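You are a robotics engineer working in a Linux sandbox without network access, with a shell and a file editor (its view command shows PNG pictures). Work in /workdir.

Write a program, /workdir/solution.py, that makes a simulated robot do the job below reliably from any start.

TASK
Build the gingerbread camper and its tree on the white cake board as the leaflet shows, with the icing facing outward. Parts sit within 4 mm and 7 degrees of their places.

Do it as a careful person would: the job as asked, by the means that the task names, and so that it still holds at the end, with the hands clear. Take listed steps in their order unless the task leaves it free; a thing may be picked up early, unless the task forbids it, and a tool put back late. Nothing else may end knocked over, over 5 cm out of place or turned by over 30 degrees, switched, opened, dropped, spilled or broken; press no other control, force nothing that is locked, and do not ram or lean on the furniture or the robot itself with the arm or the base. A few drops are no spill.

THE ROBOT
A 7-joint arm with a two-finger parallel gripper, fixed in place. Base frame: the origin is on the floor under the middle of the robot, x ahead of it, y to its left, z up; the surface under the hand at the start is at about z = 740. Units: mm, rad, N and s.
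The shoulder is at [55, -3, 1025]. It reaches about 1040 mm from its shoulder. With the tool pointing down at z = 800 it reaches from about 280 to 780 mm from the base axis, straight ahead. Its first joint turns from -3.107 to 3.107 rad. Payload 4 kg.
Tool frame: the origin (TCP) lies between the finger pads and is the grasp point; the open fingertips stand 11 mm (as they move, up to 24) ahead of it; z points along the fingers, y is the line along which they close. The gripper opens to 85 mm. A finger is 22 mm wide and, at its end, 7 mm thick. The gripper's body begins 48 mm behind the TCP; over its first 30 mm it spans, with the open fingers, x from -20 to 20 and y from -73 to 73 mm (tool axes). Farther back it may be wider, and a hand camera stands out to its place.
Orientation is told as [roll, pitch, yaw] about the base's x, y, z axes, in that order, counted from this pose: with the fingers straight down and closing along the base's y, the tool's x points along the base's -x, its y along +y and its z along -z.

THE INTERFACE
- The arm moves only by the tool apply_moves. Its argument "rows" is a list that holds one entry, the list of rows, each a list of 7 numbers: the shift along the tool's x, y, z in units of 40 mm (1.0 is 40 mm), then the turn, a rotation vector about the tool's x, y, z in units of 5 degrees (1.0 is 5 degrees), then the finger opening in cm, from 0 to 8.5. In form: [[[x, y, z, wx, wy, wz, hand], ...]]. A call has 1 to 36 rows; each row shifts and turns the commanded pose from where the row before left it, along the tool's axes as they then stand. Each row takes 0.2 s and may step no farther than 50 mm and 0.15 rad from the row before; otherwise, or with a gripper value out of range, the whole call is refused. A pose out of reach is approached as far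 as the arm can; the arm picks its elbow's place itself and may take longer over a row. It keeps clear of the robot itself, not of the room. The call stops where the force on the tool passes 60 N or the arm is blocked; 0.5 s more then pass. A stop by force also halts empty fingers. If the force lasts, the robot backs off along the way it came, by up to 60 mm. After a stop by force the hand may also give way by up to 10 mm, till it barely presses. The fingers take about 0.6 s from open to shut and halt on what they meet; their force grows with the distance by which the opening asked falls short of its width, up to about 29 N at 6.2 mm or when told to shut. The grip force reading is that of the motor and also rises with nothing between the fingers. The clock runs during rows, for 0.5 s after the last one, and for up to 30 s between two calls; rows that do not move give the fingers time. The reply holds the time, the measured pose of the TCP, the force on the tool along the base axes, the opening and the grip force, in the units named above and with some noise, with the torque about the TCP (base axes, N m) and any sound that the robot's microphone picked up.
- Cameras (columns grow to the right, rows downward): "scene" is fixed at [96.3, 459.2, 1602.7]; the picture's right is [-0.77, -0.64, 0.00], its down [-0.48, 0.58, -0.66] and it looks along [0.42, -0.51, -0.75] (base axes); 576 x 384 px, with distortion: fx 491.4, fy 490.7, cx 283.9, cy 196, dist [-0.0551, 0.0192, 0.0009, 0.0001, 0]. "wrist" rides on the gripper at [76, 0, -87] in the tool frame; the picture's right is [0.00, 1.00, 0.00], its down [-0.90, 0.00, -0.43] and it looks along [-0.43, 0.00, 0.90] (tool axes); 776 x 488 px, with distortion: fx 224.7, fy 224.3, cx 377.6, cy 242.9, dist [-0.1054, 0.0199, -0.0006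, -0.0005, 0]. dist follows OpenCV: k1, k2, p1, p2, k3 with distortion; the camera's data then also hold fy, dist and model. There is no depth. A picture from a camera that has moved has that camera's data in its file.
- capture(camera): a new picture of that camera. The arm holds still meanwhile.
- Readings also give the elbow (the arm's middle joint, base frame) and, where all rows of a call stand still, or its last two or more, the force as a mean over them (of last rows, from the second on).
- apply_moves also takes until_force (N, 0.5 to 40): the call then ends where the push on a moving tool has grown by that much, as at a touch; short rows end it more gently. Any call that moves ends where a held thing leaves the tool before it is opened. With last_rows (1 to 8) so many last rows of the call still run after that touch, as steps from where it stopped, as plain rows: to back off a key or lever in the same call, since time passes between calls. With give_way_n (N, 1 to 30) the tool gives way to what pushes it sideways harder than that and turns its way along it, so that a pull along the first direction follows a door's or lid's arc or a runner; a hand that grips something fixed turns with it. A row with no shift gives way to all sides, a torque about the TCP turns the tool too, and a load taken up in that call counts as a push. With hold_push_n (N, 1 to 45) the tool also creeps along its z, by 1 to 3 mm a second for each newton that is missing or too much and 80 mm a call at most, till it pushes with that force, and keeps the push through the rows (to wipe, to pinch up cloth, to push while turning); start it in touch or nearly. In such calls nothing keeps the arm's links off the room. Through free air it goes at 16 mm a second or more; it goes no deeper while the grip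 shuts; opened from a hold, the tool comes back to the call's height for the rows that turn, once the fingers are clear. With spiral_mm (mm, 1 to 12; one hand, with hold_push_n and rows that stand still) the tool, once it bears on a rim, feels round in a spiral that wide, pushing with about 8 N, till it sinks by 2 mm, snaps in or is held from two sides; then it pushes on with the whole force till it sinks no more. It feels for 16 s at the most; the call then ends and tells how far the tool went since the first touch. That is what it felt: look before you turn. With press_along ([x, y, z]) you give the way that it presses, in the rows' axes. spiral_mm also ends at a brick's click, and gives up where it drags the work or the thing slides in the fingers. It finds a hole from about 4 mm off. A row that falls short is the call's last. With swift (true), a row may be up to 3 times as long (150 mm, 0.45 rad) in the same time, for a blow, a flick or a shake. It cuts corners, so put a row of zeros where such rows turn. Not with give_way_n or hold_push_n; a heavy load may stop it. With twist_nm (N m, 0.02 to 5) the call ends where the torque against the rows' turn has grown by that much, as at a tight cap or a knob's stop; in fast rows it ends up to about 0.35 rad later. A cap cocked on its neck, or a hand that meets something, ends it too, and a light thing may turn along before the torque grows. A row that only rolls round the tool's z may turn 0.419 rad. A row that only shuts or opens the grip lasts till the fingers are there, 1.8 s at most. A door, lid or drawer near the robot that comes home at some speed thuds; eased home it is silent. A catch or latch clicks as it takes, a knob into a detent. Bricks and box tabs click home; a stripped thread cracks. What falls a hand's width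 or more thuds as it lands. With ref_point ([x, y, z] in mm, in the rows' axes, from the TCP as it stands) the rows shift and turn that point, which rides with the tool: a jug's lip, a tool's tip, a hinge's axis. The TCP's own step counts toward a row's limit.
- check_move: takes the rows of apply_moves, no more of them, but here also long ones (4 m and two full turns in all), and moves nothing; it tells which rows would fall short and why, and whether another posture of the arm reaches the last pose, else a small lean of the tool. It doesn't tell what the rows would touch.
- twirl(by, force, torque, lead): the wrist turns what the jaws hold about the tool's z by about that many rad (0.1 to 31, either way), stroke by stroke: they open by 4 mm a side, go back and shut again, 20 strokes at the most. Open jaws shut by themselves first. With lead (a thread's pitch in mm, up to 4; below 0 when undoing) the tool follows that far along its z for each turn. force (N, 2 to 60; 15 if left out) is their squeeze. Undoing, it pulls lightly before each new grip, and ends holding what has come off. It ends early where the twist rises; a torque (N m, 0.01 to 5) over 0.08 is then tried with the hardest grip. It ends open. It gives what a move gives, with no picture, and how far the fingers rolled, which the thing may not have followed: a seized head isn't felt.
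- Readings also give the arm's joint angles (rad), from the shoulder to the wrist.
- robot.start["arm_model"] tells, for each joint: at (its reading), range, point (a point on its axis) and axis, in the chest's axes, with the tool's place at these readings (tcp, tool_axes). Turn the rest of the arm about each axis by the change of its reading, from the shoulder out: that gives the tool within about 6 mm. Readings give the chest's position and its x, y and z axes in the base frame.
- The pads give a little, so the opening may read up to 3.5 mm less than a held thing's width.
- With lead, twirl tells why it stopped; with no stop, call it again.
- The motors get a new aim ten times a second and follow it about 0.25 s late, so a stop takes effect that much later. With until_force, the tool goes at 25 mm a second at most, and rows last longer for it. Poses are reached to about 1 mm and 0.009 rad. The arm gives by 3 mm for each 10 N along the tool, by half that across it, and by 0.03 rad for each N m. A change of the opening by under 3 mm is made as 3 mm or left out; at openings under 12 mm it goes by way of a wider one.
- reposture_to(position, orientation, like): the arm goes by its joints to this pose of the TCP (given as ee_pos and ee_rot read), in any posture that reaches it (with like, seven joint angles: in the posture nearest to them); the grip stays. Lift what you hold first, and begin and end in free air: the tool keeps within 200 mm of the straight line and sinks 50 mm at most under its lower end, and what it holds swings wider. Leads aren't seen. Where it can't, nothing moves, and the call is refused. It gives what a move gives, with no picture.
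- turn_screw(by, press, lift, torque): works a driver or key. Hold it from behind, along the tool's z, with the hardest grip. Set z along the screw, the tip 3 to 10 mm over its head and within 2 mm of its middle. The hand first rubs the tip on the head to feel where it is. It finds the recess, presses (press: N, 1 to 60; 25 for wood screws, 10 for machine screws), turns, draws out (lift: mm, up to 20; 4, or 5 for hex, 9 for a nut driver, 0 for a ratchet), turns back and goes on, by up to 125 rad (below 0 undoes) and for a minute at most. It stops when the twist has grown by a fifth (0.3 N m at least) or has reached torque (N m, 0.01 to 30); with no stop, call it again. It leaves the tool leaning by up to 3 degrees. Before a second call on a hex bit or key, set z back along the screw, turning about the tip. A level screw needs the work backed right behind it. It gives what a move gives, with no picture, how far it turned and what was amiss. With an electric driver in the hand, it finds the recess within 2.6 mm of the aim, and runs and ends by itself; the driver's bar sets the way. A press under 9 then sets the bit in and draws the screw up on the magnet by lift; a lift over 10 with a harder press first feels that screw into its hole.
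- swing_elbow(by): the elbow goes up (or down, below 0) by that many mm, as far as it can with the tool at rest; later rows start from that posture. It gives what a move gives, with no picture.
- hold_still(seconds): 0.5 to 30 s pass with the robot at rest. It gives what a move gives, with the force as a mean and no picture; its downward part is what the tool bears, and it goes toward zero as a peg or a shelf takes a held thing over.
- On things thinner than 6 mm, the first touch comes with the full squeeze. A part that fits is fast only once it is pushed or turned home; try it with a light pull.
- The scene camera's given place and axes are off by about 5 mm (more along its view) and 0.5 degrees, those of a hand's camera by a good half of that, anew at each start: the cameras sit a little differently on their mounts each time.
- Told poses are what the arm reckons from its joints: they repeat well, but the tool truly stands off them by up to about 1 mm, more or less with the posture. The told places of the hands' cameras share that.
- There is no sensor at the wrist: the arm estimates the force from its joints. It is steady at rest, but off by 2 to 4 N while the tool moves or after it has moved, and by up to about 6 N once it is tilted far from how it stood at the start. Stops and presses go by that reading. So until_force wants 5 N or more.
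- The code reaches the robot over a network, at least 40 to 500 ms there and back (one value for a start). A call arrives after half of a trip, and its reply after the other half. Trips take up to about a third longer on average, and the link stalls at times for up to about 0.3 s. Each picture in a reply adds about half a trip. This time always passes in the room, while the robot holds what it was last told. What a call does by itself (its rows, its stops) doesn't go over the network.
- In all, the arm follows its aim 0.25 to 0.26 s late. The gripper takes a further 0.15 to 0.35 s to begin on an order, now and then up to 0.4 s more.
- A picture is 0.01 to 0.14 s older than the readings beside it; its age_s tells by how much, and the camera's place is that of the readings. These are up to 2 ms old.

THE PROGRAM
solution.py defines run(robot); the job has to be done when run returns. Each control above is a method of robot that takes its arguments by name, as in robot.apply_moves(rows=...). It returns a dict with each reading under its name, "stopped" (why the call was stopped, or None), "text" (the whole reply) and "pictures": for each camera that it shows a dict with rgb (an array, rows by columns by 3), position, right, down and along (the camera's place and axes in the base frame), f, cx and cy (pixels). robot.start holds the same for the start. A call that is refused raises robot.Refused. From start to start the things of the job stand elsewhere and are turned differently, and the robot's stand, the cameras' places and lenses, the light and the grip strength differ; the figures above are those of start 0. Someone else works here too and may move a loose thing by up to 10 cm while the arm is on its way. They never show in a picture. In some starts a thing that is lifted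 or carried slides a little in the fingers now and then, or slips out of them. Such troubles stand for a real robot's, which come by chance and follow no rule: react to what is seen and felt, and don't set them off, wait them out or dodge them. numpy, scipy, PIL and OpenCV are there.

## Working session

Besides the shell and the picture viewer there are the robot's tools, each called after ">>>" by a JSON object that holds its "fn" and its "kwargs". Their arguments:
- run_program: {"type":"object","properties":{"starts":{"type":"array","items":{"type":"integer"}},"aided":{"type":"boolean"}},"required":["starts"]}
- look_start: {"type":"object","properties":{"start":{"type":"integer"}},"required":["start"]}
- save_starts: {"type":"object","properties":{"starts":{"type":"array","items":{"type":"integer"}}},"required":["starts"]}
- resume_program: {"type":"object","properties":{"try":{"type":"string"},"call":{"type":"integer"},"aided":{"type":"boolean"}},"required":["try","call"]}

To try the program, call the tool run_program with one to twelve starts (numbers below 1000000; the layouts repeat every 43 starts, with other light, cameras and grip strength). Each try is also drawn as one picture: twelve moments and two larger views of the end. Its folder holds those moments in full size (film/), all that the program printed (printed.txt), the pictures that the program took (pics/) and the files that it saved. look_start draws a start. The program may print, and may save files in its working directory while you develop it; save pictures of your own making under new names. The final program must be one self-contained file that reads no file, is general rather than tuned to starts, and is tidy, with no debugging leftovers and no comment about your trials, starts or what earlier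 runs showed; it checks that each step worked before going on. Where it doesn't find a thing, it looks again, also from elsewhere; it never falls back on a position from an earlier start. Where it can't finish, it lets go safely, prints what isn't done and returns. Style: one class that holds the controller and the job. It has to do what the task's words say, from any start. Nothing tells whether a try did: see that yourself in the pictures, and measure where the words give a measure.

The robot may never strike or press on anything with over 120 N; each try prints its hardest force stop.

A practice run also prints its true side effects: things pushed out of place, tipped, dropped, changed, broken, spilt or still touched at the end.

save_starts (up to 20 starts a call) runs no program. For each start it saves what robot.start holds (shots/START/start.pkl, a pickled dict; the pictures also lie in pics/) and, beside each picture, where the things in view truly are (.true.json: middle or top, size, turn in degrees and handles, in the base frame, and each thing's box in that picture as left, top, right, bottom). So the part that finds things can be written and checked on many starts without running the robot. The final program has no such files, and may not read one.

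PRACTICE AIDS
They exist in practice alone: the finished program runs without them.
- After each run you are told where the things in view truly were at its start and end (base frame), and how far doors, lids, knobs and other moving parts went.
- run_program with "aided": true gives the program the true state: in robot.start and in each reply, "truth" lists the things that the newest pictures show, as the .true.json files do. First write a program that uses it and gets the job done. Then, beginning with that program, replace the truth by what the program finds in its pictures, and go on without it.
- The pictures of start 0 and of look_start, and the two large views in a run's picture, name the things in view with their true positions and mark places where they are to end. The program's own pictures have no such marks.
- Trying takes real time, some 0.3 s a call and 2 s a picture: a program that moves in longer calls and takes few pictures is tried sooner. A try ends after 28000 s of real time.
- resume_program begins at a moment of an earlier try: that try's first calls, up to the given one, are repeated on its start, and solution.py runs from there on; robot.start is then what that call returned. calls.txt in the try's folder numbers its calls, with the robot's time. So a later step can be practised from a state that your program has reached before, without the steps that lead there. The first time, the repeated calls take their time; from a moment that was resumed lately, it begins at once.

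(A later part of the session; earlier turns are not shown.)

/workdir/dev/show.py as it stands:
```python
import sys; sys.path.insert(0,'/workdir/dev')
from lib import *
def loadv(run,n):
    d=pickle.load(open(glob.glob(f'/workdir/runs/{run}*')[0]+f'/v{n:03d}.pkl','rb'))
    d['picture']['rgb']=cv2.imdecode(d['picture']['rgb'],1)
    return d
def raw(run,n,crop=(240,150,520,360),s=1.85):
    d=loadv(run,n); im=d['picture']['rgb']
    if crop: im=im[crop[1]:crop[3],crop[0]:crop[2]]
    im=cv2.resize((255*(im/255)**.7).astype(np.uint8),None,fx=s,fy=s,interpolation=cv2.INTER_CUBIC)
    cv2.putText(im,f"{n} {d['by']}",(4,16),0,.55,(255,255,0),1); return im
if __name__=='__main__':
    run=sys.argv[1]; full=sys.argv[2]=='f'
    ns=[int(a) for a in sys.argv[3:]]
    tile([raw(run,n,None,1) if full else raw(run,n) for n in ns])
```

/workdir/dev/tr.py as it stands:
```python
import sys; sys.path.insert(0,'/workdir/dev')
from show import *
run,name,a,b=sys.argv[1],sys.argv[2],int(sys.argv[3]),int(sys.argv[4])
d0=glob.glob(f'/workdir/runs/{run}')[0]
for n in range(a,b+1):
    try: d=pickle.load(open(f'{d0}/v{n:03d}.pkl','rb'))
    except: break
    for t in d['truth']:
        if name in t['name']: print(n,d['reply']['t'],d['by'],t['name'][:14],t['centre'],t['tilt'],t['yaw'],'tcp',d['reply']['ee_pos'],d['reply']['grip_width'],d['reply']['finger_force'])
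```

```bash
cd /workdir && sed -n '/STEP red/,/STEP forked/p' runs/026_start18/log.txt; echo ------; sed -n '/STEP roof/,/STEP red/p' runs/026_start19/log.txt
```

```text
STEP red gumdrop 530.1
   plan red gumdrop: cost 0.1 heading 60 pitch 0 lean 0 goal 4 stretch -82 -45
   v93 fit small holder: [ 0.58 -0.3  -0.05] +-[0.08 0.08 0.07] share 0.69 n 273 colour 0.81 area 50512
   v93 fit red gumdrop: [-0.71 -0.17] +-[0.25 0.27] share 0.69 n 30 colour 0.88 area 640
   v94 fit red gumdrop: [ 0.22 -0.22] +-[0.18 0.22] share 0.77 n 40 colour 0.87 area 994
   grip asked 15.85 gap 16.3 force 1.5 [0.9, -2.3, -0.9]
   grip asked 15.48 gap 16.3 force 2.4 [0.8, -2.3, -0.9]
   grip asked 15.38 gap 16.3 force 3.3 [0.7, -2.2, -1.0]
   closed 16.3 3.3 [0.7, -2.2, -1.0] [-0.02 -0.12  0.01  0.11  0.    0.04]
   v95 fit red gumdrop: [-0.34  0.08  1.37 -1.33] +-[1.49 0.27 1.86 2.61] share 0.67 n 18 colour 0.64 area 905
   lifted 16.3 3.3 [1.8, -1.6, -1.1]
   v96 fit red gumdrop: [-0.33 -0.04  0.87 -1.85] +-[1.57 0.32 2.1  2.49] share 0.54 n 14 colour 0.69 area 968
   stopped: stopped in row 7: the held thing left the tool; the commanded pose is now the measured one [-3.540e+01  2.512e+02 -1.230e+01 -2.000e-01  2.000e-01  1.820e+01] [2.2, -1.4, 0.2]
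   v97 fit cake board: [-0.69  0.36 -0.08] +-[0.08 0.17 0.1 ] share 0.77 n 867 colour 0.76 area 23778
   v97 fit roof: [ 0.08 -0.79 -0.  ] +-[0.12 0.17 0.18] share 0.67 n 368 colour 0.70 area 8934
   v97 fit red gumdrop: [-0.15 -0.02  0.6  -2.1 ] +-[1.45 0.26 2.01 2.09] share 0.62 n 21 colour 0.76 area 969
   v98 fit cake board: [0.01 0.26 0.26] +-[0.08 0.18 0.1 ] share 0.76 n 497 colour 0.72 area 22349
   v98 fit roof: [ 0.07  0.6  -0.12] +-[0.1  0.16 0.15] share 0.73 n 235 colour 0.70 area 10277
   v98 fit red gumdrop: [2.62 0.12 0.46 2.86] +-[1.47 0.3  2.12 2.37] share 0.67 n 20 colour 0.67 area 1017
   v99 fit red gumdrop: [ 2.86  0.06  2.34 -0.68] +-[1.31 0.32 1.92 3.11] share 0.58 n 19 colour 0.59 area 797
   seated [-0.28  0.24 -0.02] [0.7, -1.0, 1.5] 16.3 3.2
   v100 fit red gumdrop: [ 1.92 -0.14 -0.01 -1.01 -1.16 -0.58] +-[0.83 1.5  2.46 2.62 2.36 2.7 ] share 0.47 n 23 colour 0.90 area 565
STEP forked tree 575.6
------
STEP roof 301.5
   plan roof: cost 4.9 heading 0 pitch 38 lean 0 goal 0 stretch -41 -371
   v58 fit roof: [-2.34 -4.62 -0.08] +-[0.31 0.2  0.23] share 0.11 n 60 colour 0.33 area 16873
   lag [ 0.1 -1.9  2.4  0.1  0.4 -0.1] [] [-1.494, 1.182, -0.442, 0.403, 0.454, 1.054, 1.541]
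   v59 fit roof: [-4.97 -2.56 -2.57] +-[0.99 0.53 0.89] share 0.05 n 37 colour 0.34 area 15509
   search roof: [ 176.5 -789.5  740.    -0.    -0.  -108.8] merit 0.72
   PICK FAILED
   plan roof: cost 2.6 heading 0 pitch 20 lean 0 goal 0 stretch -32 -274
   v61 fit roof: [-0.32 -0.45  0.06] +-[0.08 0.1  0.11] share 0.88 n 505 colour 0.84 area 17570
   v62 fit roof: [ 0.25 -0.01] +-[0.06 0.06] share 0.80 n 532 colour 0.83 area 26025
   grip asked 25.55 gap 26.1 force 0.4 [2.6, -1.0, -0.3]
   grip asked 24.20 gap 26.1 force 3.8 [2.4, -0.7, -0.4]
   closed 26.1 3.8 [2.4, -0.7, -0.4] [ 0.06 -0.14 -0.24  0.17  0.11 -0.16]
   v63 fit roof: [-0.17  0.49  0.61 -0.15  0.27] +-[0.11 0.07 0.15 0.18 0.09] share 0.83 n 544 colour 0.80 area 23627
   lifted 25.5 0.1 [1.5, 0.6, -1.3]
   v64 fit roof: [-6.79  0.48 16.21 -0.16 -0.3 ] +-[0.13 0.07 0.18 0.23 0.1 ] share 0.84 n 525 colour 0.83 area 19212
   LOST at lift
   PICK FAILED
   plan roof: cost 2.6 heading 0 pitch 20 lean 0 goal 0 stretch -33 -274
   v65 fit roof: [-0.33 -0.87  0.31] +-[0.09 0.09 0.11] share 0.87 n 503 colour 0.85 area 18037
   v66 fit roof: [-0.11 -0.06] +-[0.06 0.06] share 0.80 n 537 colour 0.82 area 26217
   grip asked 25.55 gap 26.1 force 1.1 [1.1, -0.5, -0.7]
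   grip asked 24.20 gap 26.1 force 4.0 [0.9, -0.4, -0.8]
   closed 26.1 4.0 [0.9, -0.4, -0.8] [-0.03  0.09  0.29 -0.05 -0.12  0.13]
   v67 fit roof: [-0.19  0.53  0.19  0.19  0.09] +-[0.11 0.07 0.14 0.17 0.09] share 0.82 n 528 colour 0.82 area 23886
   lifted 26.1 3.9 [2.7, -0.2, -2.3]
   v68 fit roof: [ 0.02  0.01 -0.11  0.09 -0.12] +-[0.11 0.07 0.15 0.18 0.09] share 0.84 n 551 colour 0.79 area 23893
   v69 fit cake board: [ 1.12 -0.01  0.12] +-[0.17 0.35 0.18] share 1.00 n 162 colour 0.91 area 9780
   v69 fit cake board: [1.02 0.08 0.06] +-[0.16 0.24 0.12] share 1.00 n 162 colour 0.91 area 9772
   v69 fit roof: [ 0.01  0.07 -0.   -0.34  0.02] +-[0.11 0.07 0.15 0.19 0.09] share 0.82 n 525 colour 0.81 area 23860
   v70 fit cake board: [-0.31  0.14 -0.01] +-[0.15 0.3  0.16] share 1.00 n 168 colour 0.93 area 12228
   v70 fit roof: [ 0.11 -0.12  0.13 -0.21  0.04] +-[0.11 0.07 0.15 0.19 0.1 ] share 0.81 n 524 colour 0.77 area 23834
   v71 fit roof: [-0.25  0.14 -0.35  0.49 -0.  ] +-[0.11 0.07 0.15 0.18 0.09] share 0.82 n 512 colour 0.78 area 23091
   seated [0.05 0.25 0.33] [1.3, 0.1, -1.6] 26.1 3.6
   v72 fit roof: [-0.07  0.24 -1.22  0.24  0.69 -0.2 ] +-[0.09 0.1  0.21 0.42 0.27 0.12] share 0.85 n 466 colour 0.83 area 17607
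STEP yellow gumdrop 358.7
   plan yellow gumdrop: cost 0.0 heading 30 pitch 0 lean 0 goal 11 stretch -101 -117
   v73 fit small holder: [-0.61 -0.24 -0.16] +-[0.07 0.08 0.06] share 0.69 n 309 colour 0.90 area 53947
   v73 fit yellow gumdrop: [-0.11  0.81] +-[0.32 0.33] share 0.58 n 29 colour 0.96 area 579
   v74 fit yellow gumdrop: [ 0.93 -0.9 ] +-[0.34 0.29] share 0.38 n 16 colour 0.93 area 930
   grip asked 15.85 gap 16.5 force 1.3 [-0.3, -1.2, -0.5]
   grip asked 15.48 gap 16.5 force 1.9 [-0.3, -1.2, -0.6]
   grip asked 15.38 gap 16.5 force 2.0 [-0.3, -1.0, -0.5]
   grip asked 15.30 gap 16.5 force 1.5 [-0.3, -1.1, -0.3]
   grip asked 15.25 gap 16.5 force 2.2 [-0.4, -1.1, -0.3]
   closed 16.5 2.2 [-0.4, -1.1, -0.3] [-0.35  1.68 -0.5   0.4  -0.4  -0.02]
   v75 fit yellow gumdrop: [0.5  0.26 0.05 1.09] +-[1.56 0.34 1.94 3.15] share 0.59 n 18 colour 0.82 area 913
   lifted 16.5 2.2 [0.9, -0.6, -1.2]
   v76 fit yellow gumdrop: [-0.4   0.03  0.95 -1.39] +-[1.59 0.32 2.06 2.84] share 0.50 n 12 colour 0.84 area 895
   v77 fit cake board: [ 0.05  0.24 -0.13] +-[0.09 0.09 0.08] share 0.79 n 687 colour 0.86 area 33548
   v77 fit roof: [-0.31  0.33 -0.02] +-[0.1  0.15 0.17] share 0.72 n 324 colour 0.77 area 9558
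   v77 fit yellow gumdrop: [-0.36  0.19  0.62 -1.81] +-[1.48 0.32 1.94 2.71] share 0.66 n 19 colour 0.84 area 889
   v78 fit cake board: [ 0.43 -0.19  0.13] +-[0.06 0.08 0.06] share 0.78 n 626 colour 0.86 area 39385
   v78 fit roof: [-0.05  0.12 -0.11] +-[0.08 0.16 0.15] share 0.71 n 296 colour 0.77 area 10236
   v78 fit yellow gumdrop: [-0.59  0.13  0.92 -1.35] +-[1.41 0.3  1.94 2.3 ] share 0.74 n 19 colour 0.83 area 888
   v79 fit yellow gumdrop: [-0.06  0.05 -0.    0.21] +-[1.9  0.4  2.34 3.94] share 0.30 n 5 colour 0.71 area 882
   seated [ 0.24  0.49 -0.01] [0.5, -0.2, -1.3] 16.5 1.9
   v80 fit yellow gumdrop: [ 0.76  1.52 -0.33 -0.68 -0.01 -0.25] +-[1.46 0.81 2.51 2.42 2.67 2.8 ] share 0.45 n 19 colour 0.90 area 531
STEP green gumdrop 401.4
   plan green gumdrop: cost 0.0 heading 30 pitch 0 lean 0 goal 11 stretch -148 -113
   v81 fit small holder: [ 0.02 -0.41  0.03] +-[0.09 0.08 0.07] share 0.71 n 265 colour 0.90 area 65163
   v81 fit green gumdrop: [-0.2 -0.2] +-[0.31 0.28] share 0.80 n 35 colour 0.82 area 586
   v82 fit green gumdrop: [-0.19  0.41] +-[0.24 0.19] share 0.72 n 43 colour 0.83 area 924
   grip asked 15.85 gap 16.8 force 1.1 [0.2, -1.5, -1.5]
   grip asked 15.48 gap 16.5 force 1.2 [0.3, -1.3, -1.3]
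   grip asked 15.38 gap 16.5 force 1.7 [0.3, -1.4, -1.4]
   grip asked 15.30 gap 16.5 force 2.4 [0.3, -1.4, -1.3]
   grip asked 15.25 gap 16.5 force 2.1 [0.2, -1.2, -1.5]
   closed 16.5 2.1 [0.2, -1.2, -1.5] [ 0.26 -0.21  0.   -0.29 -0.    0.12]
   v83 fit green gumdrop: [-0.3   0.16  1.02 -1.78] +-[1.46 0.26 2.05 2.16] share 0.71 n 22 colour 0.76 area 848
   lifted 16.5 2.1 [1.5, -0.5, -1.7]
   v84 fit green gumdrop: [-0.39  0.14  0.77 -1.26] +-[1.53 0.27 2.06 2.56] share 0.61 n 17 colour 0.76 area 907
   v85 fit cake board: [ 0.17 -0.1  -0.02] +-[0.08 0.07 0.06] share 0.78 n 729 colour 0.86 area 33912
   v85 fit roof: [ 0.07 -0.11 -0.39] +-[0.1  0.14 0.16] share 0.71 n 341 colour 0.79 area 9416
   v85 fit green gumdrop: [-0.57  0.09  1.58 -2.13] +-[1.44 0.3  1.97 2.69] share 0.73 n 21 colour 0.76 area 886
   v86 fit cake board: [-0.21 -0.61 -0.05] +-[0.07 0.07 0.06] share 0.77 n 656 colour 0.86 area 39311
   v86 fit roof: [ 0.12 -0.24  0.31] +-[0.09 0.15 0.15] share 0.66 n 279 colour 0.76 area 10102
   v86 fit green gumdrop: [-0.46  0.01  0.3  -0.69] +-[1.56 0.34 2.17 2.46] share 0.49 n 14 colour 0.71 area 912
   v87 fit green gumdrop: [-1.04  0.06 -1.34 -0.32] +-[1.78 0.34 2.15 3.2 ] share 0.51 n 14 colour 0.77 area 930
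   seated [ 0.14  0.24 -0.99] [1.6, -0.2, 0.8] 16.8 3.1
   v88 fit green gumdrop: [ 0.96 -0.1  -0.01 -0.32  0.31  0.29] +-[1.48 0.91 2.48 2.3  2.64 2.72] share 0.42 n 18 colour 0.84 area 555
STEP red gumdrop 436.3
```

```bash
cd /workdir && python3 dev/tr.py 026_start18 "red gum" 93 101; python3 dev/ih.py 1.5 026_start18 026_start19 026_start9 2>&1 | head -60; python3 dev/tr.py 026_start19 roof 56 72; grep -n "" runs/026_start18/calls.txt | sed -n '1,3p'; grep -n -i "left the" -B3 -A3 runs/026_start18/calls.txt | cut -c1-250
```

```text
93 535.3 pick red gumdrop [90.0, -648.0, 772.0] 0 -154.0 tcp [90.7, -649.2, 826.4] 30.0 0.0
94 543.5 pick red gumdrop [90.0, -648.0, 772.0] 0 -154.0 tcp [90.3, -647.0, 792.2] 30.0 0.1
95 552.3 pick red gumdrop [91.0, -648.0, 772.0] 0 -154.0 tcp [90.2, -647.4, 792.4] 16.3 3.3
96 555.6 pick red gumdrop [90.0, -648.0, 790.0] 0 -154.0 tcp [90.0, -647.6, 810.7] 16.3 3.3
97 558.9 place red gumdrop [148.0, -624.0, 902.0] 0 -150.0 tcp [147.5, -623.0, 922.7] 16.3 3.8
98 563.3 place red gumdrop [397.0, -579.0, 869.0] 0 -132.0 tcp [397.2, -579.2, 890.1] 16.3 3.3
99 571.1 place red gumdrop [397.0, -579.0, 861.0] 0 -132.0 tcp [396.8, -578.3, 881.4] 16.3 3.2
100 575.6 place red gumdrop [397.0, -579.0, 861.0] 0 -132.0 tcp [397.3, -579.2, 917.3] 30.0 0.0
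101 580.3 pick red gumdrop [397.0, -579.0, 861.0] 0 -132.0 tcp [228.3, -691.4, 881.8] 20.7 0.0
026_start18 46 window side place [-1.  -1.3  0.3] tilt 1 2.6 6.8
026_start19 28 rear wall pick [1.3 0.7 0.6] tilt 0 2.5 6.9
026_start19 29 rear wall pick [1.3 0.6 0.9] tilt 0 2.0 6.9
026_start19 37 front wall pick [1.4 1.  0.2] tilt 1 2.3 6.9
026_start19 38 front wall place [ 0.3 -1.7  0. ] tilt 1 2.3 6.9
026_start19 40 front wall place [ 0.7 -1.2  0.7] tilt 1 2.2 6.9
026_start19 45 window side pick [-0.9 -1.3  0.4] tilt 1 2.0 6.9
026_start19 52 door side pick [-1.1 -1.3  0.6] tilt 1 2.1 6.9
026_start19 53 door side pick [-0.9 -1.2  0.2] tilt 1 1.9 6.9
026_start19 56 door side place [ 2.1 -0.  -0.8] tilt 0 2.1 7.2
026_start19 64 roof pick [-6.4 -1.  16.3] tilt 0 0.1 25.5
026_start19 68 roof pick [ 0.9 -1.  -0.6] tilt 0 3.9 26.1
026_start19 69 roof place [ 1.  -1.  -0.5] tilt 0 3.7 26.1
026_start19 70 roof place [ 1.5 -0.4 -0.4] tilt 0 3.9 26.1
026_start19 78 yellow gumdrop place [ 1.6 -0.4  0.1] tilt 1 2.2 16.5
026_start19 83 green gumdrop pick [ 1.6  0.2 -0.2] tilt 0 2.1 16.5
026_start19 84 green gumdrop pick [1.6 0.1 0.5] tilt 0 2.1 16.5
026_start19 85 green gumdrop place [ 2.3 -0.3 -0.1] tilt 0 2.3 16.5
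026_start19 86 green gumdrop place [1.7 0.5 0.3] tilt 0 1.6 16.5
026_start19 87 green gumdrop place [ 0.4 -0.5 -2.2] tilt 15 3.1 16.8
026_start19 91 red gumdrop pick [ 1.9 -0.1 -0.3] tilt 0 1.9 16.5
026_start19 92 red gumdrop pick [ 1.5 -0.9 -0.1] tilt 0 2.0 16.5
026_start19 93 red gumdrop place [ 1.7 -0.5  0.2] tilt 0 1.9 16.5
026_start19 94 red gumdrop place [ 1.7 -0.3 -0.4] tilt 0 2.4 16.5
026_start19 95 red gumdrop place [ 2.2  0.3 -0.3] tilt 0 1.8 16.5
026_start19 108 pointed tree pick [-0.1 -1.7  0.3] tilt 0 1.8 6.9
026_start19 109 pointed tree place [-0.8 -1.5 -0.3] tilt 0 2.7 6.9
026_start19 110 pointed tree place [-0.7 -1.6 -0.2] tilt 1 1.9 6.9
026_start9 21 second wheel pick [-1.1  0.9  0.6] tilt 90 3.1 44.0
026_start9 23 second wheel place [-1.2  1.8  0.3] tilt 90 2.7 44.0
026_start9 39 front wall place [0.5 1.5 0. ] tilt 0 3.8 6.8
026_start9 53 door side pick [-1.5  0.3 -0. ] tilt 0 4.4 6.8
026_start9 54 door side place [-0.8 -1.2  0.4] tilt 1 4.1 6.8
026_start9 61 roof pick [-1.6  0.2 10.9] tilt 0 3.4 26.0
026_start9 62 roof place [-1.3 -0.9 -0.5] tilt 1 3.0 26.0
026_start9 103 pointed tree place [-1.3  1.3 -0. ] tilt 1 3.6 6.8
56 298.1 place roof cookie [251.0, -836.0, 751.0] 0 -108.0 tcp [235.0, -523.0, 845.1] 7.2 2.1
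57 301.5 place roof cookie [251.0, -836.0, 751.0] 0 -108.0 tcp [234.9, -522.9, 899.9] 20.7 0.1
58 305.9 pick roof cookie [194.0, -800.0, 751.0] 0 -108.0 tcp [253.1, -826.6, 808.4] 39.9 0.0
59 311.4 locate roof cookie [178.0, -790.0, 751.0] 0 -109.0 tcp [191.3, -847.6, 930.2] 39.9 0.0
60 312.6 find roof cookie [178.0, -790.0, 751.0] 0 -109.0 tcp [191.1, -848.3, 953.2] 39.9 0.1
61 318.2 pick roof cookie [178.0, -790.0, 751.0] 0 -109.0 tcp [177.5, -786.3, 811.8] 39.9 0.1
62 324.1 pick roof cookie [178.0, -790.0, 751.0] 0 -109.0 tcp [177.8, -784.5, 774.7] 39.9 0.0
63 327.9 pick roof cookie [177.0, -790.0, 751.0] 0 -109.0 tcp [178.0, -784.5, 775.2] 26.1 3.8
64 330.6 pick roof cookie [177.0, -789.0, 751.0] 0 -108.0 tcp [177.7, -785.0, 793.0] 25.5 0.1
65 335.4 pick roof cookie [177.0, -789.0, 751.0] 0 -108.0 tcp [176.8, -784.7, 811.3] 40.5 0.0
66 340.8 pick roof cookie [177.0, -789.0, 751.0] 0 -108.0 tcp [176.8, -783.8, 774.8] 40.5 0.0
67 344.9 pick roof cookie [176.0, -789.0, 751.0] 0 -109.0 tcp [177.0, -783.9, 774.8] 26.1 4.0
68 346.9 pick roof cookie [176.0, -788.0, 770.0] 0 -109.0 tcp [177.0, -783.4, 792.8] 26.1 3.9
69 351.3 place roof cookie [268.0, -505.0, 890.0] 0 -61.0 tcp [265.3, -501.0, 912.7] 26.1 3.7
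70 352.4 place roof cookie [268.0, -507.0, 869.0] 0 -61.0 tcp [265.7, -502.3, 891.6] 26.1 3.9
71 355.7 place roof cookie [269.0, -507.0, 856.0] 0 -61.0 tcp [266.4, -502.0, 879.4] 26.1 3.6
72 358.7 place roof cookie [269.0, -507.0, 855.0] 0 -61.0 tcp [265.9, -502.4, 915.0] 39.9 0.0
1:1 14.6 s apply_moves
2:2 16.0 s apply_moves
3:3 16.5 s capture
```

```bash
cd /workdir && python3 dev/show.py 026_start18 c 96 97 98 99 100 101
```

```text
(no output)
```

View /workdir/tmp/a.png

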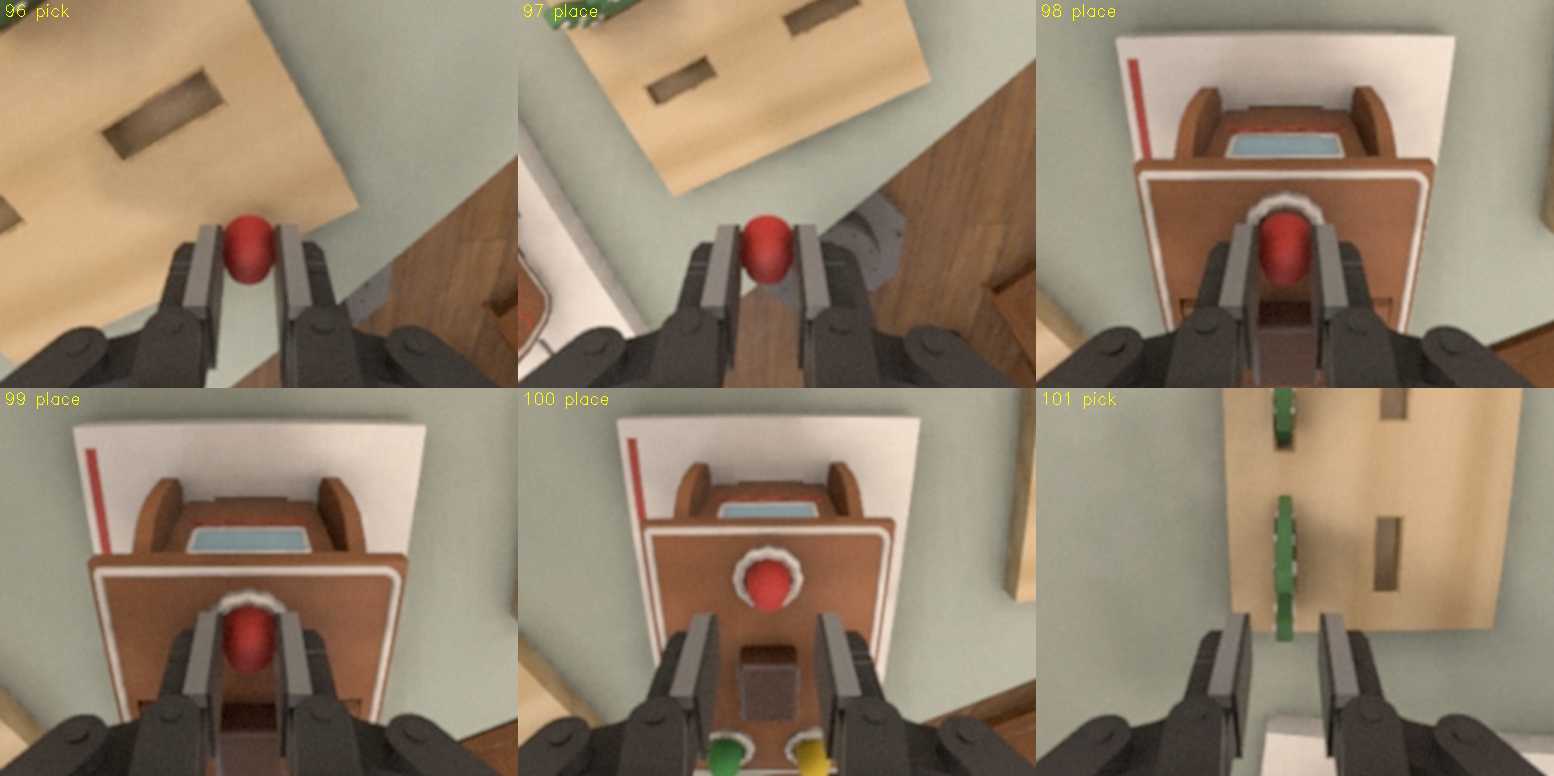

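```bash
cd /workdir && python3 dev/judge.py '026_*' '025_*' | cut -c1-200; sed -n '/STEP roof/,/STEP yellow/p' runs/026_start9/log.txt | grep -v grip; sed -n '/STEP roof/,/STEP yellow/p' runs/026_start18/log.txt | grep -v "grip" | head -12; python3 dev/tr.py 026_start18 roof 54 62;  python3 dev/tr.py 026_start12 green 78 88
```

```text
025_start0 OK worst 2.7 closings 26 maxF 4.5 views 106
025_start1 OK worst 2.2 closings 21 maxF 5.7 views 106
026_start2 OK worst 1.9 closings 32 maxF 4.8 views 106
026_start3 OK worst 1.4 closings 24 maxF 5.6 views 106
     [] lag [-1.5 -2.6 -2.  -0.1  0.2  0.1] [] [-1.742, 0.632, -0.058, 1.264, 0.033, 1.246, 1.662]
026_start4 OK worst 2.3 closings 40 maxF 4.2 views 106
     [yellow gumdrop] lag [ 0.   0.7  2.6  0.4 -0.1  0.1] [] [-0.799, 0.651, 0.297, 1.747, -0.264, 0.785, 0.255]
025_start7 OK worst 1.6 closings 50 maxF 3.8 views 106
     [] lag [-1.  -3.  -0.3 -0.   0.1  0. ] [] [-1.679, 0.682, -0.019, 1.173, 0.012, 1.286, 1.672]
026_start8 OK worst 2.2 closings 24 maxF 5.3 views 107
026_start9 OK worst 1.1 closings 24 maxF 6.4 views 106
     in-hand: [(61, 'roof', [-1.6, 0.2, 10.9], 0)]
025_start10 OK worst 2.3 closings 22 maxF 6.6 views 106
025_start11 OK worst 1.5 closings 23 maxF 6.6 views 106
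026_start12 OK worst 1.5 closings 25 maxF 7.6 views 108
     [green gumdrop] PICK FAILED
025_start12 BAD wheel off 17 yaw 1 tilt 0; door side off 82 yaw 9 tilt 108; roof off 3 yaw 0 tilt 6; yellow off 80 yaw 0 tilt 0; green off 224 yaw 0 tilt 0; red gum off 338 yaw 0 tilt 0; forked off 23
     [] lag [-0.1  0.1  3.3  0.4  0.3  0.1] [] [-1.616, 0.756, -0.052, 1.045, 0.031, 1.347, 1.655]
     [door side] lag [ 0.6  0.3 -3.5 -0.1  0.1 -0. ] [] [-0.958, 0.698, 0.063, 1.452, -0.047, 0.99, 0.126]
     [door side] lag [ 1.  -2.7 -1.7  0.3  0.6 -0.1] [] [-0.963, 0.702, 0.061, 1.463, -0.052, 0.976, 0.129]
     [door side] lag [-0.3 -0.1  2.9  0.2 -0.4  0.4] [] [-0.962, 0.663, 0.07, 1.407, -0.051, 1.08, 0.126]
     [yellow gumdrop] GAVE UP the yellow gumdrop could not be seated
     in-hand: [(24, 'second wheel', [7.3, -0.1, -10.7], 62), (55, 'door side', [-1.7, -0.7, -3.0], 0), (56, 'door side', [-1.5, -0.1, -23.2], 1)]
025_start13 OK worst 1.3 closings 25 maxF 7.0 views 114
026_start14 OK worst 1.1 closings 26 maxF 5.5 views 106
026_start15 OK worst 2.1 closings 25 maxF 6.9 views 107
     [rear wall] lag [-1.2  1.1  2.   0.6  0.   0.1] [] [-0.476, 0.897, -0.419, 1.063, 0.339, 1.253, 1.213]
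026_start16 OK worst 1.1 closings 50 maxF 4.2 views 106
025_start17 BAD yellow off 4 yaw 0 tilt 69 worst 4.1 closings 32 maxF 7.3 views 110
     [yellow gumdrop] PICK FAILED
     [yellow gumdrop] PICK FAILED
     [yellow gumdrop] lag [ 0.8 -0.1 -3.1 -0.2  0.2 -0. ] [] [-0.922, 0.73, -0.278, 1.356, 0.213, 1.082, -0.412]
     [yellow gumdrop] lag [ 1.5  0.2 -5.1  0.   0.4 -0. ] [] [-0.927, 0.73, -0.279, 1.361, 0.208, 1.077, -0.407]
     [yellow gumdrop] lag [-0.5 -0.4  4.7  0.1 -0.3 -0. ] [] [-0.923, 0.7, -0.279, 1.316, 0.192, 1.157, -0.394]
     [green gumdrop] lag [-0.2 -0.8  3.2 -0.1 -0.1  0. ] [] [-1.386, 0.695, -0.138, 1.641, 0.122, 0.819, -0.297]
     in-hand: [(72, 'yellow gumdrop', [0.8, -0.6, 4.8], 45), (73, 'yellow gumdrop', [0.9, 0.4, 5.0], 45), (74, 'yellow gumdrop', [0.8, -0.1, 5.1], 45), (75, 'yellow gumdrop', [0.6, -0.3, 4.7], 48), (7
026_start18 OK worst 1.5 closings 25 maxF 7.4 views 117
     [roof] lag [ 0.1 -1.6  2.3  0.3  0.1  0. ] [] [-1.41, 1.162, -0.311, 0.394, 0.326, 0.998, 1.566]
     [roof] PICK FAILED
     [red gumdrop] stopped: stopped in row 7: the held thing left the tool; the commanded pose is now the measured one [-3.540e+01  2.512e+02 -1.230e+01 -2.000e-01  2.000e-01  1.820e+01] [2
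026_start19 OK worst 1.4 closings 55 maxF 4.0 views 113
     [] lag [-1.8 -1.6  1.   0.2  0.4 -0. ] [] [-1.772, 1.018, -0.503, 0.576, 0.415, 1.607, 1.525]
     [roof] lag [ 0.1 -1.9  2.4  0.1  0.4 -0.1] [] [-1.494, 1.182, -0.442, 0.403, 0.454, 1.054, 1.541]
     [roof] PICK FAILED
     [roof] LOST at lift
     [roof] PICK FAILED
     in-hand: [(64, 'roof', [-6.4, -1.0, 16.3], 0), (87, 'green gumdrop', [0.4, -0.5, -2.2], 15)]
026_start43 OK worst 1.5 closings 23 maxF 6.8 views 106
STEP roof 323.3
   plan roof: cost 1.6 heading 180 pitch 10 lean 0 goal 0 stretch -38 -250
   v58 fit roof: [-0.14  0.02 -0.06] +-[0.07 0.09 0.1 ] share 0.84 n 500 colour 0.81 area 19540
   v59 fit roof: [-0.01  0.09] +-[0.06 0.07] share 0.79 n 474 colour 0.77 area 28373
   closed 26.0 6.4 [0.2, 0.7, 2.3] [ 0.24 -0.54  0.35 -0.23  0.08  0.32]
   v60 fit roof: [-0.42  0.1   0.09 -0.04 -0.27] +-[0.09 0.07 0.14 0.15 0.09] share 0.85 n 426 colour 0.77 area 26368
   lifted 26.0 3.4 [-0.3, 2.1, 0.1]
   v61 fit roof: [-1.55  0.12 10.78  0.11  0.07] +-[0.1  0.08 0.17 0.19 0.09] share 0.85 n 432 colour 0.80 area 23381
   v62 fit cake board: [-0.09  0.66  0.06] +-[0.16 0.54 0.18] share 1.00 n 66 colour 0.84 area 2450
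   v62 fit cake board: [-0.09  0.29 -0.02] +-[0.15 0.34 0.12] share 1.00 n 66 colour 0.85 area 2449
   v62 fit roof: [-0.12 -0.32  0.03 -0.12  0.03] +-[0.12 0.08 0.17 0.18 0.1 ] share 0.83 n 437 colour 0.83 area 23273
   v63 fit cake board: [0.25 0.09 0.12] +-[0.14 0.49 0.17] share 0.90 n 104 colour 0.79 area 3404
   v63 fit cake board: [ 0.21 -0.03  0.06] +-[0.14 0.32 0.12] share 0.90 n 103 colour 0.79 area 3403
   v63 fit roof: [ 0.08  0.06 -0.07 -0.11 -0.02] +-[0.13 0.08 0.18 0.2  0.1 ] share 0.84 n 419 colour 0.78 area 23257
   v64 fit roof: [ 0.06  0.23 -0.09  0.07  0.34] +-[0.13 0.08 0.18 0.2  0.1 ] share 0.84 n 386 colour 0.77 area 22497
   seated [-0.27 -0.43  0.08] [0.8, -0.4, 0.4] 26.0 3.4
   v65 fit roof: [ 0.17 -0.51  0.06  0.59 -0.   -0.46] +-[0.09 0.09 0.24 0.4  0.27 0.12] share 0.84 n 457 colour 0.81 area 17436
STEP yellow gumdrop 371.0
STEP roof 342.1
   plan roof: cost 5.1 heading 90 pitch 30 lean 0 goal 0 stretch -23 -49
   plan roof: cost 4.8 heading 90 pitch 30 lean 0 goal 1 stretch -23 -326
   v58 fit roof: [-5.58 -0.89  0.02] +-[0.27 0.25 0.78] share 0.06 n 28 colour 0.37 area 17052
   v59 fit roof: [-0.78 -5.2  -1.13] +-[0.53 0.3  0.56] share 0.05 n 35 colour 0.34 area 16747
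   lag [ 0.1 -1.6  2.3  0.3  0.1  0. ] [] [-1.41, 1.162, -0.311, 0.394, 0.326, 0.998, 1.566]
   search roof: [ 277.5 -880.3  740.    -0.    -0.  -155.9] merit 0.62
   PICK FAILED
   plan roof: cost 6.1 heading 90 pitch 38 lean 0 goal 0 stretch -23 -35
   plan roof: cost 5.8 heading 90 pitch 38 lean 0 goal 1 stretch -23 -364
   v61 fit roof: [ 0.48 -0.01  0.07] +-[0.11 0.08 0.12] share 0.92 n 329 colour 0.79 area 16301
   v62 fit roof: [-0.06  0.01] +-[0.08 0.06] share 0.87 n 419 colour 0.77 area 24442
54 329.1 place roof cookie [305.0, -836.0, 751.0] 0 -156.0 tcp [419.5, -518.9, 934.8] 6.8 3.9
55 331.8 place roof cookie [305.0, -836.0, 751.0] 0 -156.0 tcp [419.3, -518.7, 861.1] 6.8 3.6
56 337.1 place roof cookie [305.0, -836.0, 751.0] 0 -156.0 tcp [416.5, -519.4, 845.2] 6.8 4.0
57 342.1 place roof cookie [305.0, -836.0, 751.0] 0 -156.0 tcp [416.4, -519.9, 899.6] 20.7 0.0
58 348.1 pick roof cookie [277.0, -880.0, 751.0] 0 -156.0 tcp [302.6, -830.6, 810.3] 47.7 0.1
59 353.7 locate roof cookie [277.0, -880.0, 751.0] 0 -156.0 tcp [246.4, -853.2, 933.5] 48.1 0.1
60 355.8 find roof cookie [277.0, -880.0, 751.0] 0 -156.0 tcp [247.0, -853.0, 950.6] 47.7 0.1
61 361.9 pick roof cookie [277.0, -880.0, 751.0] 0 -156.0 tcp [274.4, -874.0, 810.6] 47.7 0.1
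62 367.8 pick roof cookie [277.0, -880.0, 751.0] 0 -156.0 tcp [273.4, -873.4, 774.7] 47.7 0.0
78 398.1 pick green gumdrop [94.0, -570.0, 772.0] 0 -148.0 tcp [93.9, -570.7, 791.8] 16.4 3.3
79 400.7 pick green gumdrop [94.0, -570.0, 791.0] 0 -148.0 tcp [93.9, -570.3, 810.8] 16.4 3.1
80 404.9 place green gumdrop [305.0, -418.0, 890.0] 0 -110.0 tcp [305.7, -418.4, 910.4] 16.4 2.8
81 406.4 place green gumdrop [306.0, -418.0, 868.0] 0 -110.0 tcp [306.7, -418.6, 888.3] 16.4 3.2
82 414.1 place green gumdrop [306.0, -419.0, 861.0] 1 -111.0 tcp [306.4, -419.0, 881.0] 16.4 3.8
83 417.4 place green gumdrop [306.0, -419.0, 861.0] 0 -111.0 tcp [306.7, -419.1, 916.1] 30.1 0.1
84 421.9 pick green gumdrop [306.0, -419.0, 861.0] 0 -111.0 tcp [29.6, -567.8, 826.5] 30.1 0.0
85 427.2 pick green gumdrop [306.0, -419.0, 861.0] 0 -111.0 tcp [29.1, -567.8, 792.7] 30.1 0.0
86 431.8 pick green gumdrop [306.0, -419.0, 861.0] 0 -111.0 tcp [29.1, -568.0, 792.6] 16.4 2.7
87 434.1 pick green gumdrop [306.0, -419.0, 861.0] 0 -111.0 tcp [29.3, -568.1, 810.6] 16.4 2.3
88 438.7 place green gumdrop [306.0, -419.0, 861.0] 0 -111.0 tcp [350.2, -510.6, 910.9] 16.4 2.6
```

```bash
cd /workdir && for d in runs/025_* runs/026_*; do echo -n "$(basename $d): "; sed -n '/STEP roof/,/STEP yellow/p' $d/log.txt | grep -E "grip asked|lifted|seated" | awk '{ if ($1=="grip") printf "[%s %s %s] ",$3,$5,$7; else if ($1=="lifted") printf "L(%s %s) ",$2,$3; else printf "S(%s %s) ",$(NF-1),$NF }'; echo; done; python3 dev/tr.py 026_start12 green 72 78; ls runs/026_start9 | grep -v pkl; sed -n '1,12p' runs/026_start9/calls.txt
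```

```text
025_start0: [33.55 33.9 0.5] [32.20 33.9 4.5] L(33.9 5.1) S(33.9 5.3) 
025_start1: [33.55 34.0 0.3] [32.20 34.0 5.7] L(34.0 6.1) S(34.0 6.2) 
025_start10: [25.55 25.8 0.8] [24.20 25.8 6.6] L(25.8 6.4) S(25.8 6.1) 
025_start11: [25.55 25.9 0.4] [24.20 25.9 6.6] L(25.9 7.5) S(25.9 7.1) 
025_start12: [33.55 34.0 0.8] [32.20 34.0 7.6] L(34.0 7.4) S(34.0 7.3) 
025_start13: [33.55 34.0 0.6] [32.20 34.0 7.0] L(34.0 6.8) S(34.0 6.9) [25.55 26.1 1.0] [24.20 26.1 6.5] L(26.1 7.2) S(26.1 7.1) 
025_start17: [25.55 26.0 0.8] [24.20 26.0 7.3] L(26.0 7.6) S(26.0 6.8) 
025_start7: [25.55 26.1 0.3] [24.20 26.1 3.8] L(26.1 3.5) S(26.1 3.4) 
026_start12: [33.55 34.0 0.0] [32.20 34.0 7.6] L(34.0 7.3) S(34.0 7.7) 
026_start14: [25.55 26.0 0.2] [24.20 26.0 5.5] L(26.0 5.1) S(26.0 5.7) 
026_start15: [25.55 26.1 0.2] [24.20 26.1 6.9] L(26.1 7.0) S(26.1 6.7) 
026_start16: [25.55 26.0 0.4] [24.20 26.0 4.2] L(26.0 3.7) S(26.0 3.5) 
026_start18: [33.55 34.0 0.3] [32.20 34.0 6.0] L(34.0 6.8) S(34.0 6.6) [25.55 26.0 0.7] [24.20 26.0 7.4] L(26.0 6.8) S(26.0 6.9) 
026_start19: [25.55 26.1 0.4] [24.20 26.1 3.8] L(25.5 0.1) [25.55 26.1 1.1] [24.20 26.1 4.0] L(26.1 3.9) S(26.1 3.6) 
026_start2: [25.55 25.9 0.4] [24.20 25.9 4.8] L(25.9 4.8) S(25.9 4.7) 
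026_start3: [25.55 26.0 0.4] [24.20 26.0 5.6] L(26.0 5.7) S(26.0 6.0) 
026_start4: [25.55 26.0 0.2] [24.20 26.0 4.2] L(26.0 4.2) S(26.0 3.9) 
026_start43: [33.55 33.9 0.2] [32.20 33.9 6.8] L(33.9 7.2) S(33.9 6.9) 
026_start8: [25.55 26.0 0.1] [24.20 26.0 5.3] L(26.0 4.8) S(26.0 5.9) 
026_start9: [25.55 26.0 0.6] [24.20 26.0 6.4] L(26.0 3.4) S(26.0 3.4) 
72 370.3 place green gumdrop [121.0, -508.0, 772.0] 0 -147.0 tcp [270.6, -445.8, 882.3] 16.4 3.0
73 373.9 place green gumdrop [121.0, -508.0, 772.0] 0 -147.0 tcp [271.2, -445.6, 916.9] 30.8 0.0
74 377.2 pick green gumdrop [94.0, -570.0, 772.0] 0 -148.0 tcp [121.5, -507.6, 826.6] 30.8 0.0
75 382.2 locate green gumdrop [94.0, -570.0, 772.0] 0 -148.0 tcp [61.0, -515.4, 933.9] 30.8 0.0
76 387.4 pick green gumdrop [94.0, -570.0, 772.0] 0 -148.0 tcp [94.3, -569.5, 827.5] 30.8 0.0
77 393.8 pick green gumdrop [94.0, -570.0, 772.0] 0 -148.0 tcp [93.7, -570.8, 791.7] 30.8 0.0
78 398.1 pick green gumdrop [94.0, -570.0, 772.0] 0 -148.0 tcp [93.9, -570.7, 791.8] 16.4 3.3
calls.txt
film
film.png
log.txt
pics
printed.txt
solution.py
1 14.5 s apply_moves
2 16.0 s apply_moves
3 16.4 s capture
4 19.5 s apply_moves
5 19.9 s capture
6 23.6 s apply_moves
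7 24.0 s capture
8 28.0 s apply_moves
9 28.4 s capture
10 32.5 s apply_moves
11 33.0 s capture
12 36.7 s apply_moves
```

```bash
cd /workdir && awk '$2>322 && $2<332' runs/026_start19/calls.txt; echo; python3 dev/tr.py 026_start9 roof 59 62; awk '$2>334 && $2<352' runs/026_start9/calls.txt
cat > solution.py <<'E'
import numpy as np
def run(robot):
    r=robot.start
    op=2.42
    print('start',r['t'],r['grip_width'],r['finger_force'],r['ee_pos'])
    from scipy.spatial.transform import Rotation
    R=Rotation.from_euler('xyz',r['ee_rot']).as_matrix()@np.diag([-1.,1,-1])
    s=(R.T@[0,0,3.0])/40
    r=robot.apply_moves(rows=[[[*s,0,0,0,op]]*6])
    print(r['t'],r['grip_width'],r['finger_force'],r['ee_pos'],r['stopped'])
    r=robot.capture(camera='wrist')
    print([ (t['name'],t['centre']) for t in r['truth'] if 'roof' in t['name']])
E
```

```text
222 322.5 s apply_moves
223 323.3 s apply_moves
224 324.1 s apply_moves
225 324.1 s capture
226 325.6 s apply_moves
227 326.7 s apply_moves
228 327.9 s apply_moves
229 328.0 s capture
230 330.6 s apply_moves
231 330.6 s capture

59 337.9 pick roof cookie [245.0, -727.0, 751.0] 0 106.0 tcp [245.9, -725.4, 773.5] 39.6 0.0
60 343.2 pick roof cookie [246.0, -727.0, 752.0] 0 106.0 tcp [245.8, -725.5, 774.0] 26.0 6.4
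61 346.3 pick roof cookie [246.0, -727.0, 758.0] 0 106.0 tcp [245.9, -725.2, 791.7] 26.0 3.4
62 353.4 place roof cookie [333.0, -343.0, 889.0] 1 -123.0 tcp [333.5, -343.7, 922.4] 26.0 3.0
187 334.5 s apply_moves
188 335.6 s apply_moves
189 336.7 s apply_moves
190 337.9 s apply_moves
191 338.2 s capture
192 340.1 s apply_moves
193 341.6 s apply_moves
194 343.2 s apply_moves
195 343.6 s capture
196 346.3 s apply_moves
197 346.8 s capture
```

>>> {"fn": "resume_program", "kwargs": {"try": "026_start19", "call": 229, "aided": true}}

```text
start 19: the program ran to its end; ended at 330 s after 2 calls; force stops 0; side effects: gb roof is still touched; picture: runs/027_start19/film.png
truly, at the start (base frame, mm): slotted cake board middle [287.0, -540.0, 751.0], turned -61.0 degrees; door side cookie middle [501.0, -235.0, 801.0], turned -140.0 degrees; window side cookie middle [549.0, -293.0, 801.0], turned 40.0 degrees; end wall cookie middle [634.0, -320.0, 793.0], turned -140.0 degrees; chocolate wheel cookie middle [83.0, -617.0, 771.0], turned -126.0 degrees; end wall cookie middle [561.0, -381.0, 793.0], turned -140.0 degrees; chocolate wheel cookie middle [30.0, -692.0, 771.0], turned -126.0 degrees; roof cookie middle [251.0, -836.0, 751.0], turned -108.0 degrees; red gumdrop middle [-12.0, -673.0, 772.0], turned -126.0 degrees; green gumdrop middle [52.0, -583.0, 772.0], turned -126.0 degrees; yellow gumdrop middle [20.0, -628.0, 772.0], turned -126.0 degrees; forked tree cookie middle [128.0, -649.0, 792.0], turned -126.0 degrees; pointed tree cookie middle [75.0, -724.0, 796.0], turned -126.0 degrees; small cookie holder middle [65.0, -660.0, 751.0], turned -126.0 degrees; large cookie holder middle [549.0, -293.0, 751.0], turned -140.0 degrees
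truly, at the end (base frame, mm): slotted cake board middle [287.0, -540.0, 751.0], turned -61.0 degrees; door side cookie middle [236.0, -525.0, 801.0], turned -61.0 degrees; window side cookie middle [301.0, -490.0, 801.0], turned 119.0 degrees; end wall cookie middle [298.0, -562.0, 793.0], turned 29.0 degrees; end wall cookie middle [240.0, -454.0, 793.0], turned -151.0 degrees; chocolate wheel cookie middle [212.0, -514.0, 771.0], turned 119.0 degrees; roof cookie middle [177.0, -789.0, 769.0], turned -109.0 degrees; red gumdrop middle [-12.0, -673.0, 772.0], turned -126.0 degrees; green gumdrop middle [52.0, -583.0, 772.0], turned -126.0 degrees; yellow gumdrop middle [20.0, -628.0, 772.0], turned -126.0 degrees; forked tree cookie middle [128.0, -649.0, 792.0], turned -126.0 degrees; pointed tree cookie middle [75.0, -724.0, 796.0], turned -126.0 degrees; small cookie holder middle [65.0, -660.0, 751.0], turned -126.0 degrees; leaflet middle [610.0, -720.0, 873.0], turned -141.0 degrees
start 328.0 26.1 3.9 [177.8, -784.7, 775.3]
330.1 26.1 3.5 [178.0, -784.3, 792.7] None
[('roof cookie', [177.0, -789.0, 769.0])]
```

```bash
cd /workdir && sed -i 's/op=2.42/op=2.52/' solution.py
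```

```text
(no output)
```

>>> {"fn": "resume_program", "kwargs": {"try": "026_start19", "call": 229, "aided": true}}

```text
start 19: the program ran to its end; ended at 330 s after 2 calls; force stops 0; side effects: gb roof is still touched; picture: runs/028_start19/film.png
truly, at the start (base frame, mm): slotted cake board middle [287.0, -540.0, 751.0], turned -61.0 degrees; door side cookie middle [501.0, -235.0, 801.0], turned -140.0 degrees; window side cookie middle [549.0, -293.0, 801.0], turned 40.0 degrees; end wall cookie middle [634.0, -320.0, 793.0], turned -140.0 degrees; chocolate wheel cookie middle [83.0, -617.0, 771.0], turned -126.0 degrees; end wall cookie middle [561.0, -381.0, 793.0], turned -140.0 degrees; chocolate wheel cookie middle [30.0, -692.0, 771.0], turned -126.0 degrees; roof cookie middle [251.0, -836.0, 751.0], turned -108.0 degrees; red gumdrop middle [-12.0, -673.0, 772.0], turned -126.0 degrees; green gumdrop middle [52.0, -583.0, 772.0], turned -126.0 degrees; yellow gumdrop middle [20.0, -628.0, 772.0], turned -126.0 degrees; forked tree cookie middle [128.0, -649.0, 792.0], turned -126.0 degrees; pointed tree cookie middle [75.0, -724.0, 796.0], turned -126.0 degrees; small cookie holder middle [65.0, -660.0, 751.0], turned -126.0 degrees; large cookie holder middle [549.0, -293.0, 751.0], turned -140.0 degrees
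truly, at the end (base frame, mm): slotted cake board middle [287.0, -540.0, 751.0], turned -61.0 degrees; door side cookie middle [236.0, -525.0, 801.0], turned -61.0 degrees; window side cookie middle [301.0, -490.0, 801.0], turned 119.0 degrees; end wall cookie middle [298.0, -562.0, 793.0], turned 29.0 degrees; end wall cookie middle [240.0, -454.0, 793.0], turned -151.0 degrees; chocolate wheel cookie middle [212.0, -514.0, 771.0], turned 119.0 degrees; roof cookie middle [177.0, -790.0, 769.0], turned -109.0 degrees; red gumdrop middle [-12.0, -673.0, 772.0], turned -126.0 degrees; green gumdrop middle [52.0, -583.0, 772.0], turned -126.0 degrees; yellow gumdrop middle [20.0, -628.0, 772.0], turned -126.0 degrees; forked tree cookie middle [128.0, -649.0, 792.0], turned -126.0 degrees; pointed tree cookie middle [75.0, -724.0, 796.0], turned -126.0 degrees; small cookie holder middle [65.0, -660.0, 751.0], turned -126.0 degrees; leaflet middle [610.0, -720.0, 873.0], turned -141.0 degrees
start 328.0 26.1 3.6 [178.1, -784.7, 775.1]
330.0 26.1 3.3 [177.9, -784.6, 792.7] None
[('roof cookie', [177.0, -790.0, 769.0])]
```

```bash
cd /workdir && cat > solution.py <<'E'
import numpy as np, time
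def run(robot):
    r=robot.start
    op=2.42
    print('start',r['t'],r['grip_width'],r['finger_force'],r['ee_pos'])
    from scipy.spatial.transform import Rotation
    R=Rotation.from_euler('xyz',r['ee_rot']).as_matrix()@np.diag([-1.,1,-1])
    s=(R.T@[0,0,3.0])/40
    time.sleep(0.5)
    for k in range(6):
        r=robot.apply_moves(rows=[[[*s,0,0,0,op]]*6])
        print(r['t'],r['grip_width'],r['finger_force'],r['ee_pos'],r['stopped'])
        r=robot.capture(camera='wrist')
        print([ (t['name'],t['centre']) for t in r['truth'] if 'roof' in t['name']])
E
```

```text
(no output)
```

>>> {"fn": "resume_program", "kwargs": {"try": "026_start19", "call": 229, "aided": true}}

```text
start 19: the program ran to its end; ended at 341 s after 12 calls; force stops 0; side effects: gb roof is still touched; picture: runs/029_start19/film.png
truly, at the start (base frame, mm): slotted cake board middle [287.0, -540.0, 751.0], turned -61.0 degrees; door side cookie middle [501.0, -235.0, 801.0], turned -140.0 degrees; window side cookie middle [549.0, -293.0, 801.0], turned 40.0 degrees; end wall cookie middle [634.0, -320.0, 793.0], turned -140.0 degrees; chocolate wheel cookie middle [83.0, -617.0, 771.0], turned -126.0 degrees; end wall cookie middle [561.0, -381.0, 793.0], turned -140.0 degrees; chocolate wheel cookie middle [30.0, -692.0, 771.0], turned -126.0 degrees; roof cookie middle [251.0, -836.0, 751.0], turned -108.0 degrees; red gumdrop middle [-12.0, -673.0, 772.0], turned -126.0 degrees; green gumdrop middle [52.0, -583.0, 772.0], turned -126.0 degrees; yellow gumdrop middle [20.0, -628.0, 772.0], turned -126.0 degrees; forked tree cookie middle [128.0, -649.0, 792.0], turned -126.0 degrees; pointed tree cookie middle [75.0, -724.0, 796.0], turned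 -126.0 degrees; small cookie holder middle [65.0, -660.0, 751.0], turned -126.0 degrees; large cookie holder middle [549.0, -293.0, 751.0], turned -140.0 degrees
truly, at the end (base frame, mm): slotted cake board middle [287.0, -540.0, 751.0], turned -61.0 degrees; door side cookie middle [236.0, -525.0, 801.0], turned -61.0 degrees; window side cookie middle [301.0, -490.0, 801.0], turned 119.0 degrees; end wall cookie middle [298.0, -562.0, 793.0], turned 29.0 degrees; end wall cookie middle [240.0, -454.0, 793.0], turned -151.0 degrees; chocolate wheel cookie middle [212.0, -514.0, 771.0], turned 119.0 degrees; roof cookie middle [176.0, -788.0, 858.0], turned -109.0 degrees; red gumdrop middle [-12.0, -673.0, 772.0], turned -126.0 degrees; green gumdrop middle [52.0, -583.0, 772.0], turned -126.0 degrees; yellow gumdrop middle [20.0, -628.0, 772.0], turned -126.0 degrees; forked tree cookie middle [128.0, -649.0, 792.0], turned -126.0 degrees; pointed tree cookie middle [75.0, -724.0, 796.0], turned -126.0 degrees; small cookie holder middle [65.0, -660.0, 751.0], turned -126.0 degrees; leaflet middle [610.0, -720.0, 873.0], turned -141.0 degrees
start 328.0 26.1 3.6 [178.1, -784.7, 775.1]
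330.6 26.1 3.3 [177.9, -784.4, 793.0] None
[('roof cookie', [177.0, -789.0, 769.0])]
332.4 26.1 2.9 [177.7, -784.2, 810.4] None
[('roof cookie', [177.0, -789.0, 787.0])]
334.4 26.1 3.9 [177.4, -784.4, 828.5] None
[('roof cookie', [177.0, -789.0, 805.0])]
337.1 26.1 3.5 [177.4, -783.8, 844.7] None
[('roof cookie', [176.0, -789.0, 821.0])]
339.0 26.1 3.6 [177.5, -783.7, 863.7] None
[('roof cookie', [177.0, -789.0, 840.0])]
340.9 26.1 3.8 [177.3, -783.7, 881.8] None
[('roof cookie', [176.0, -788.0, 858.0])]
```

```bash
cd /workdir && sed -i 's/op=2.42/op=2.52/; s/range(6)/range(1)/' solution.py
```

```text
(no output)
```

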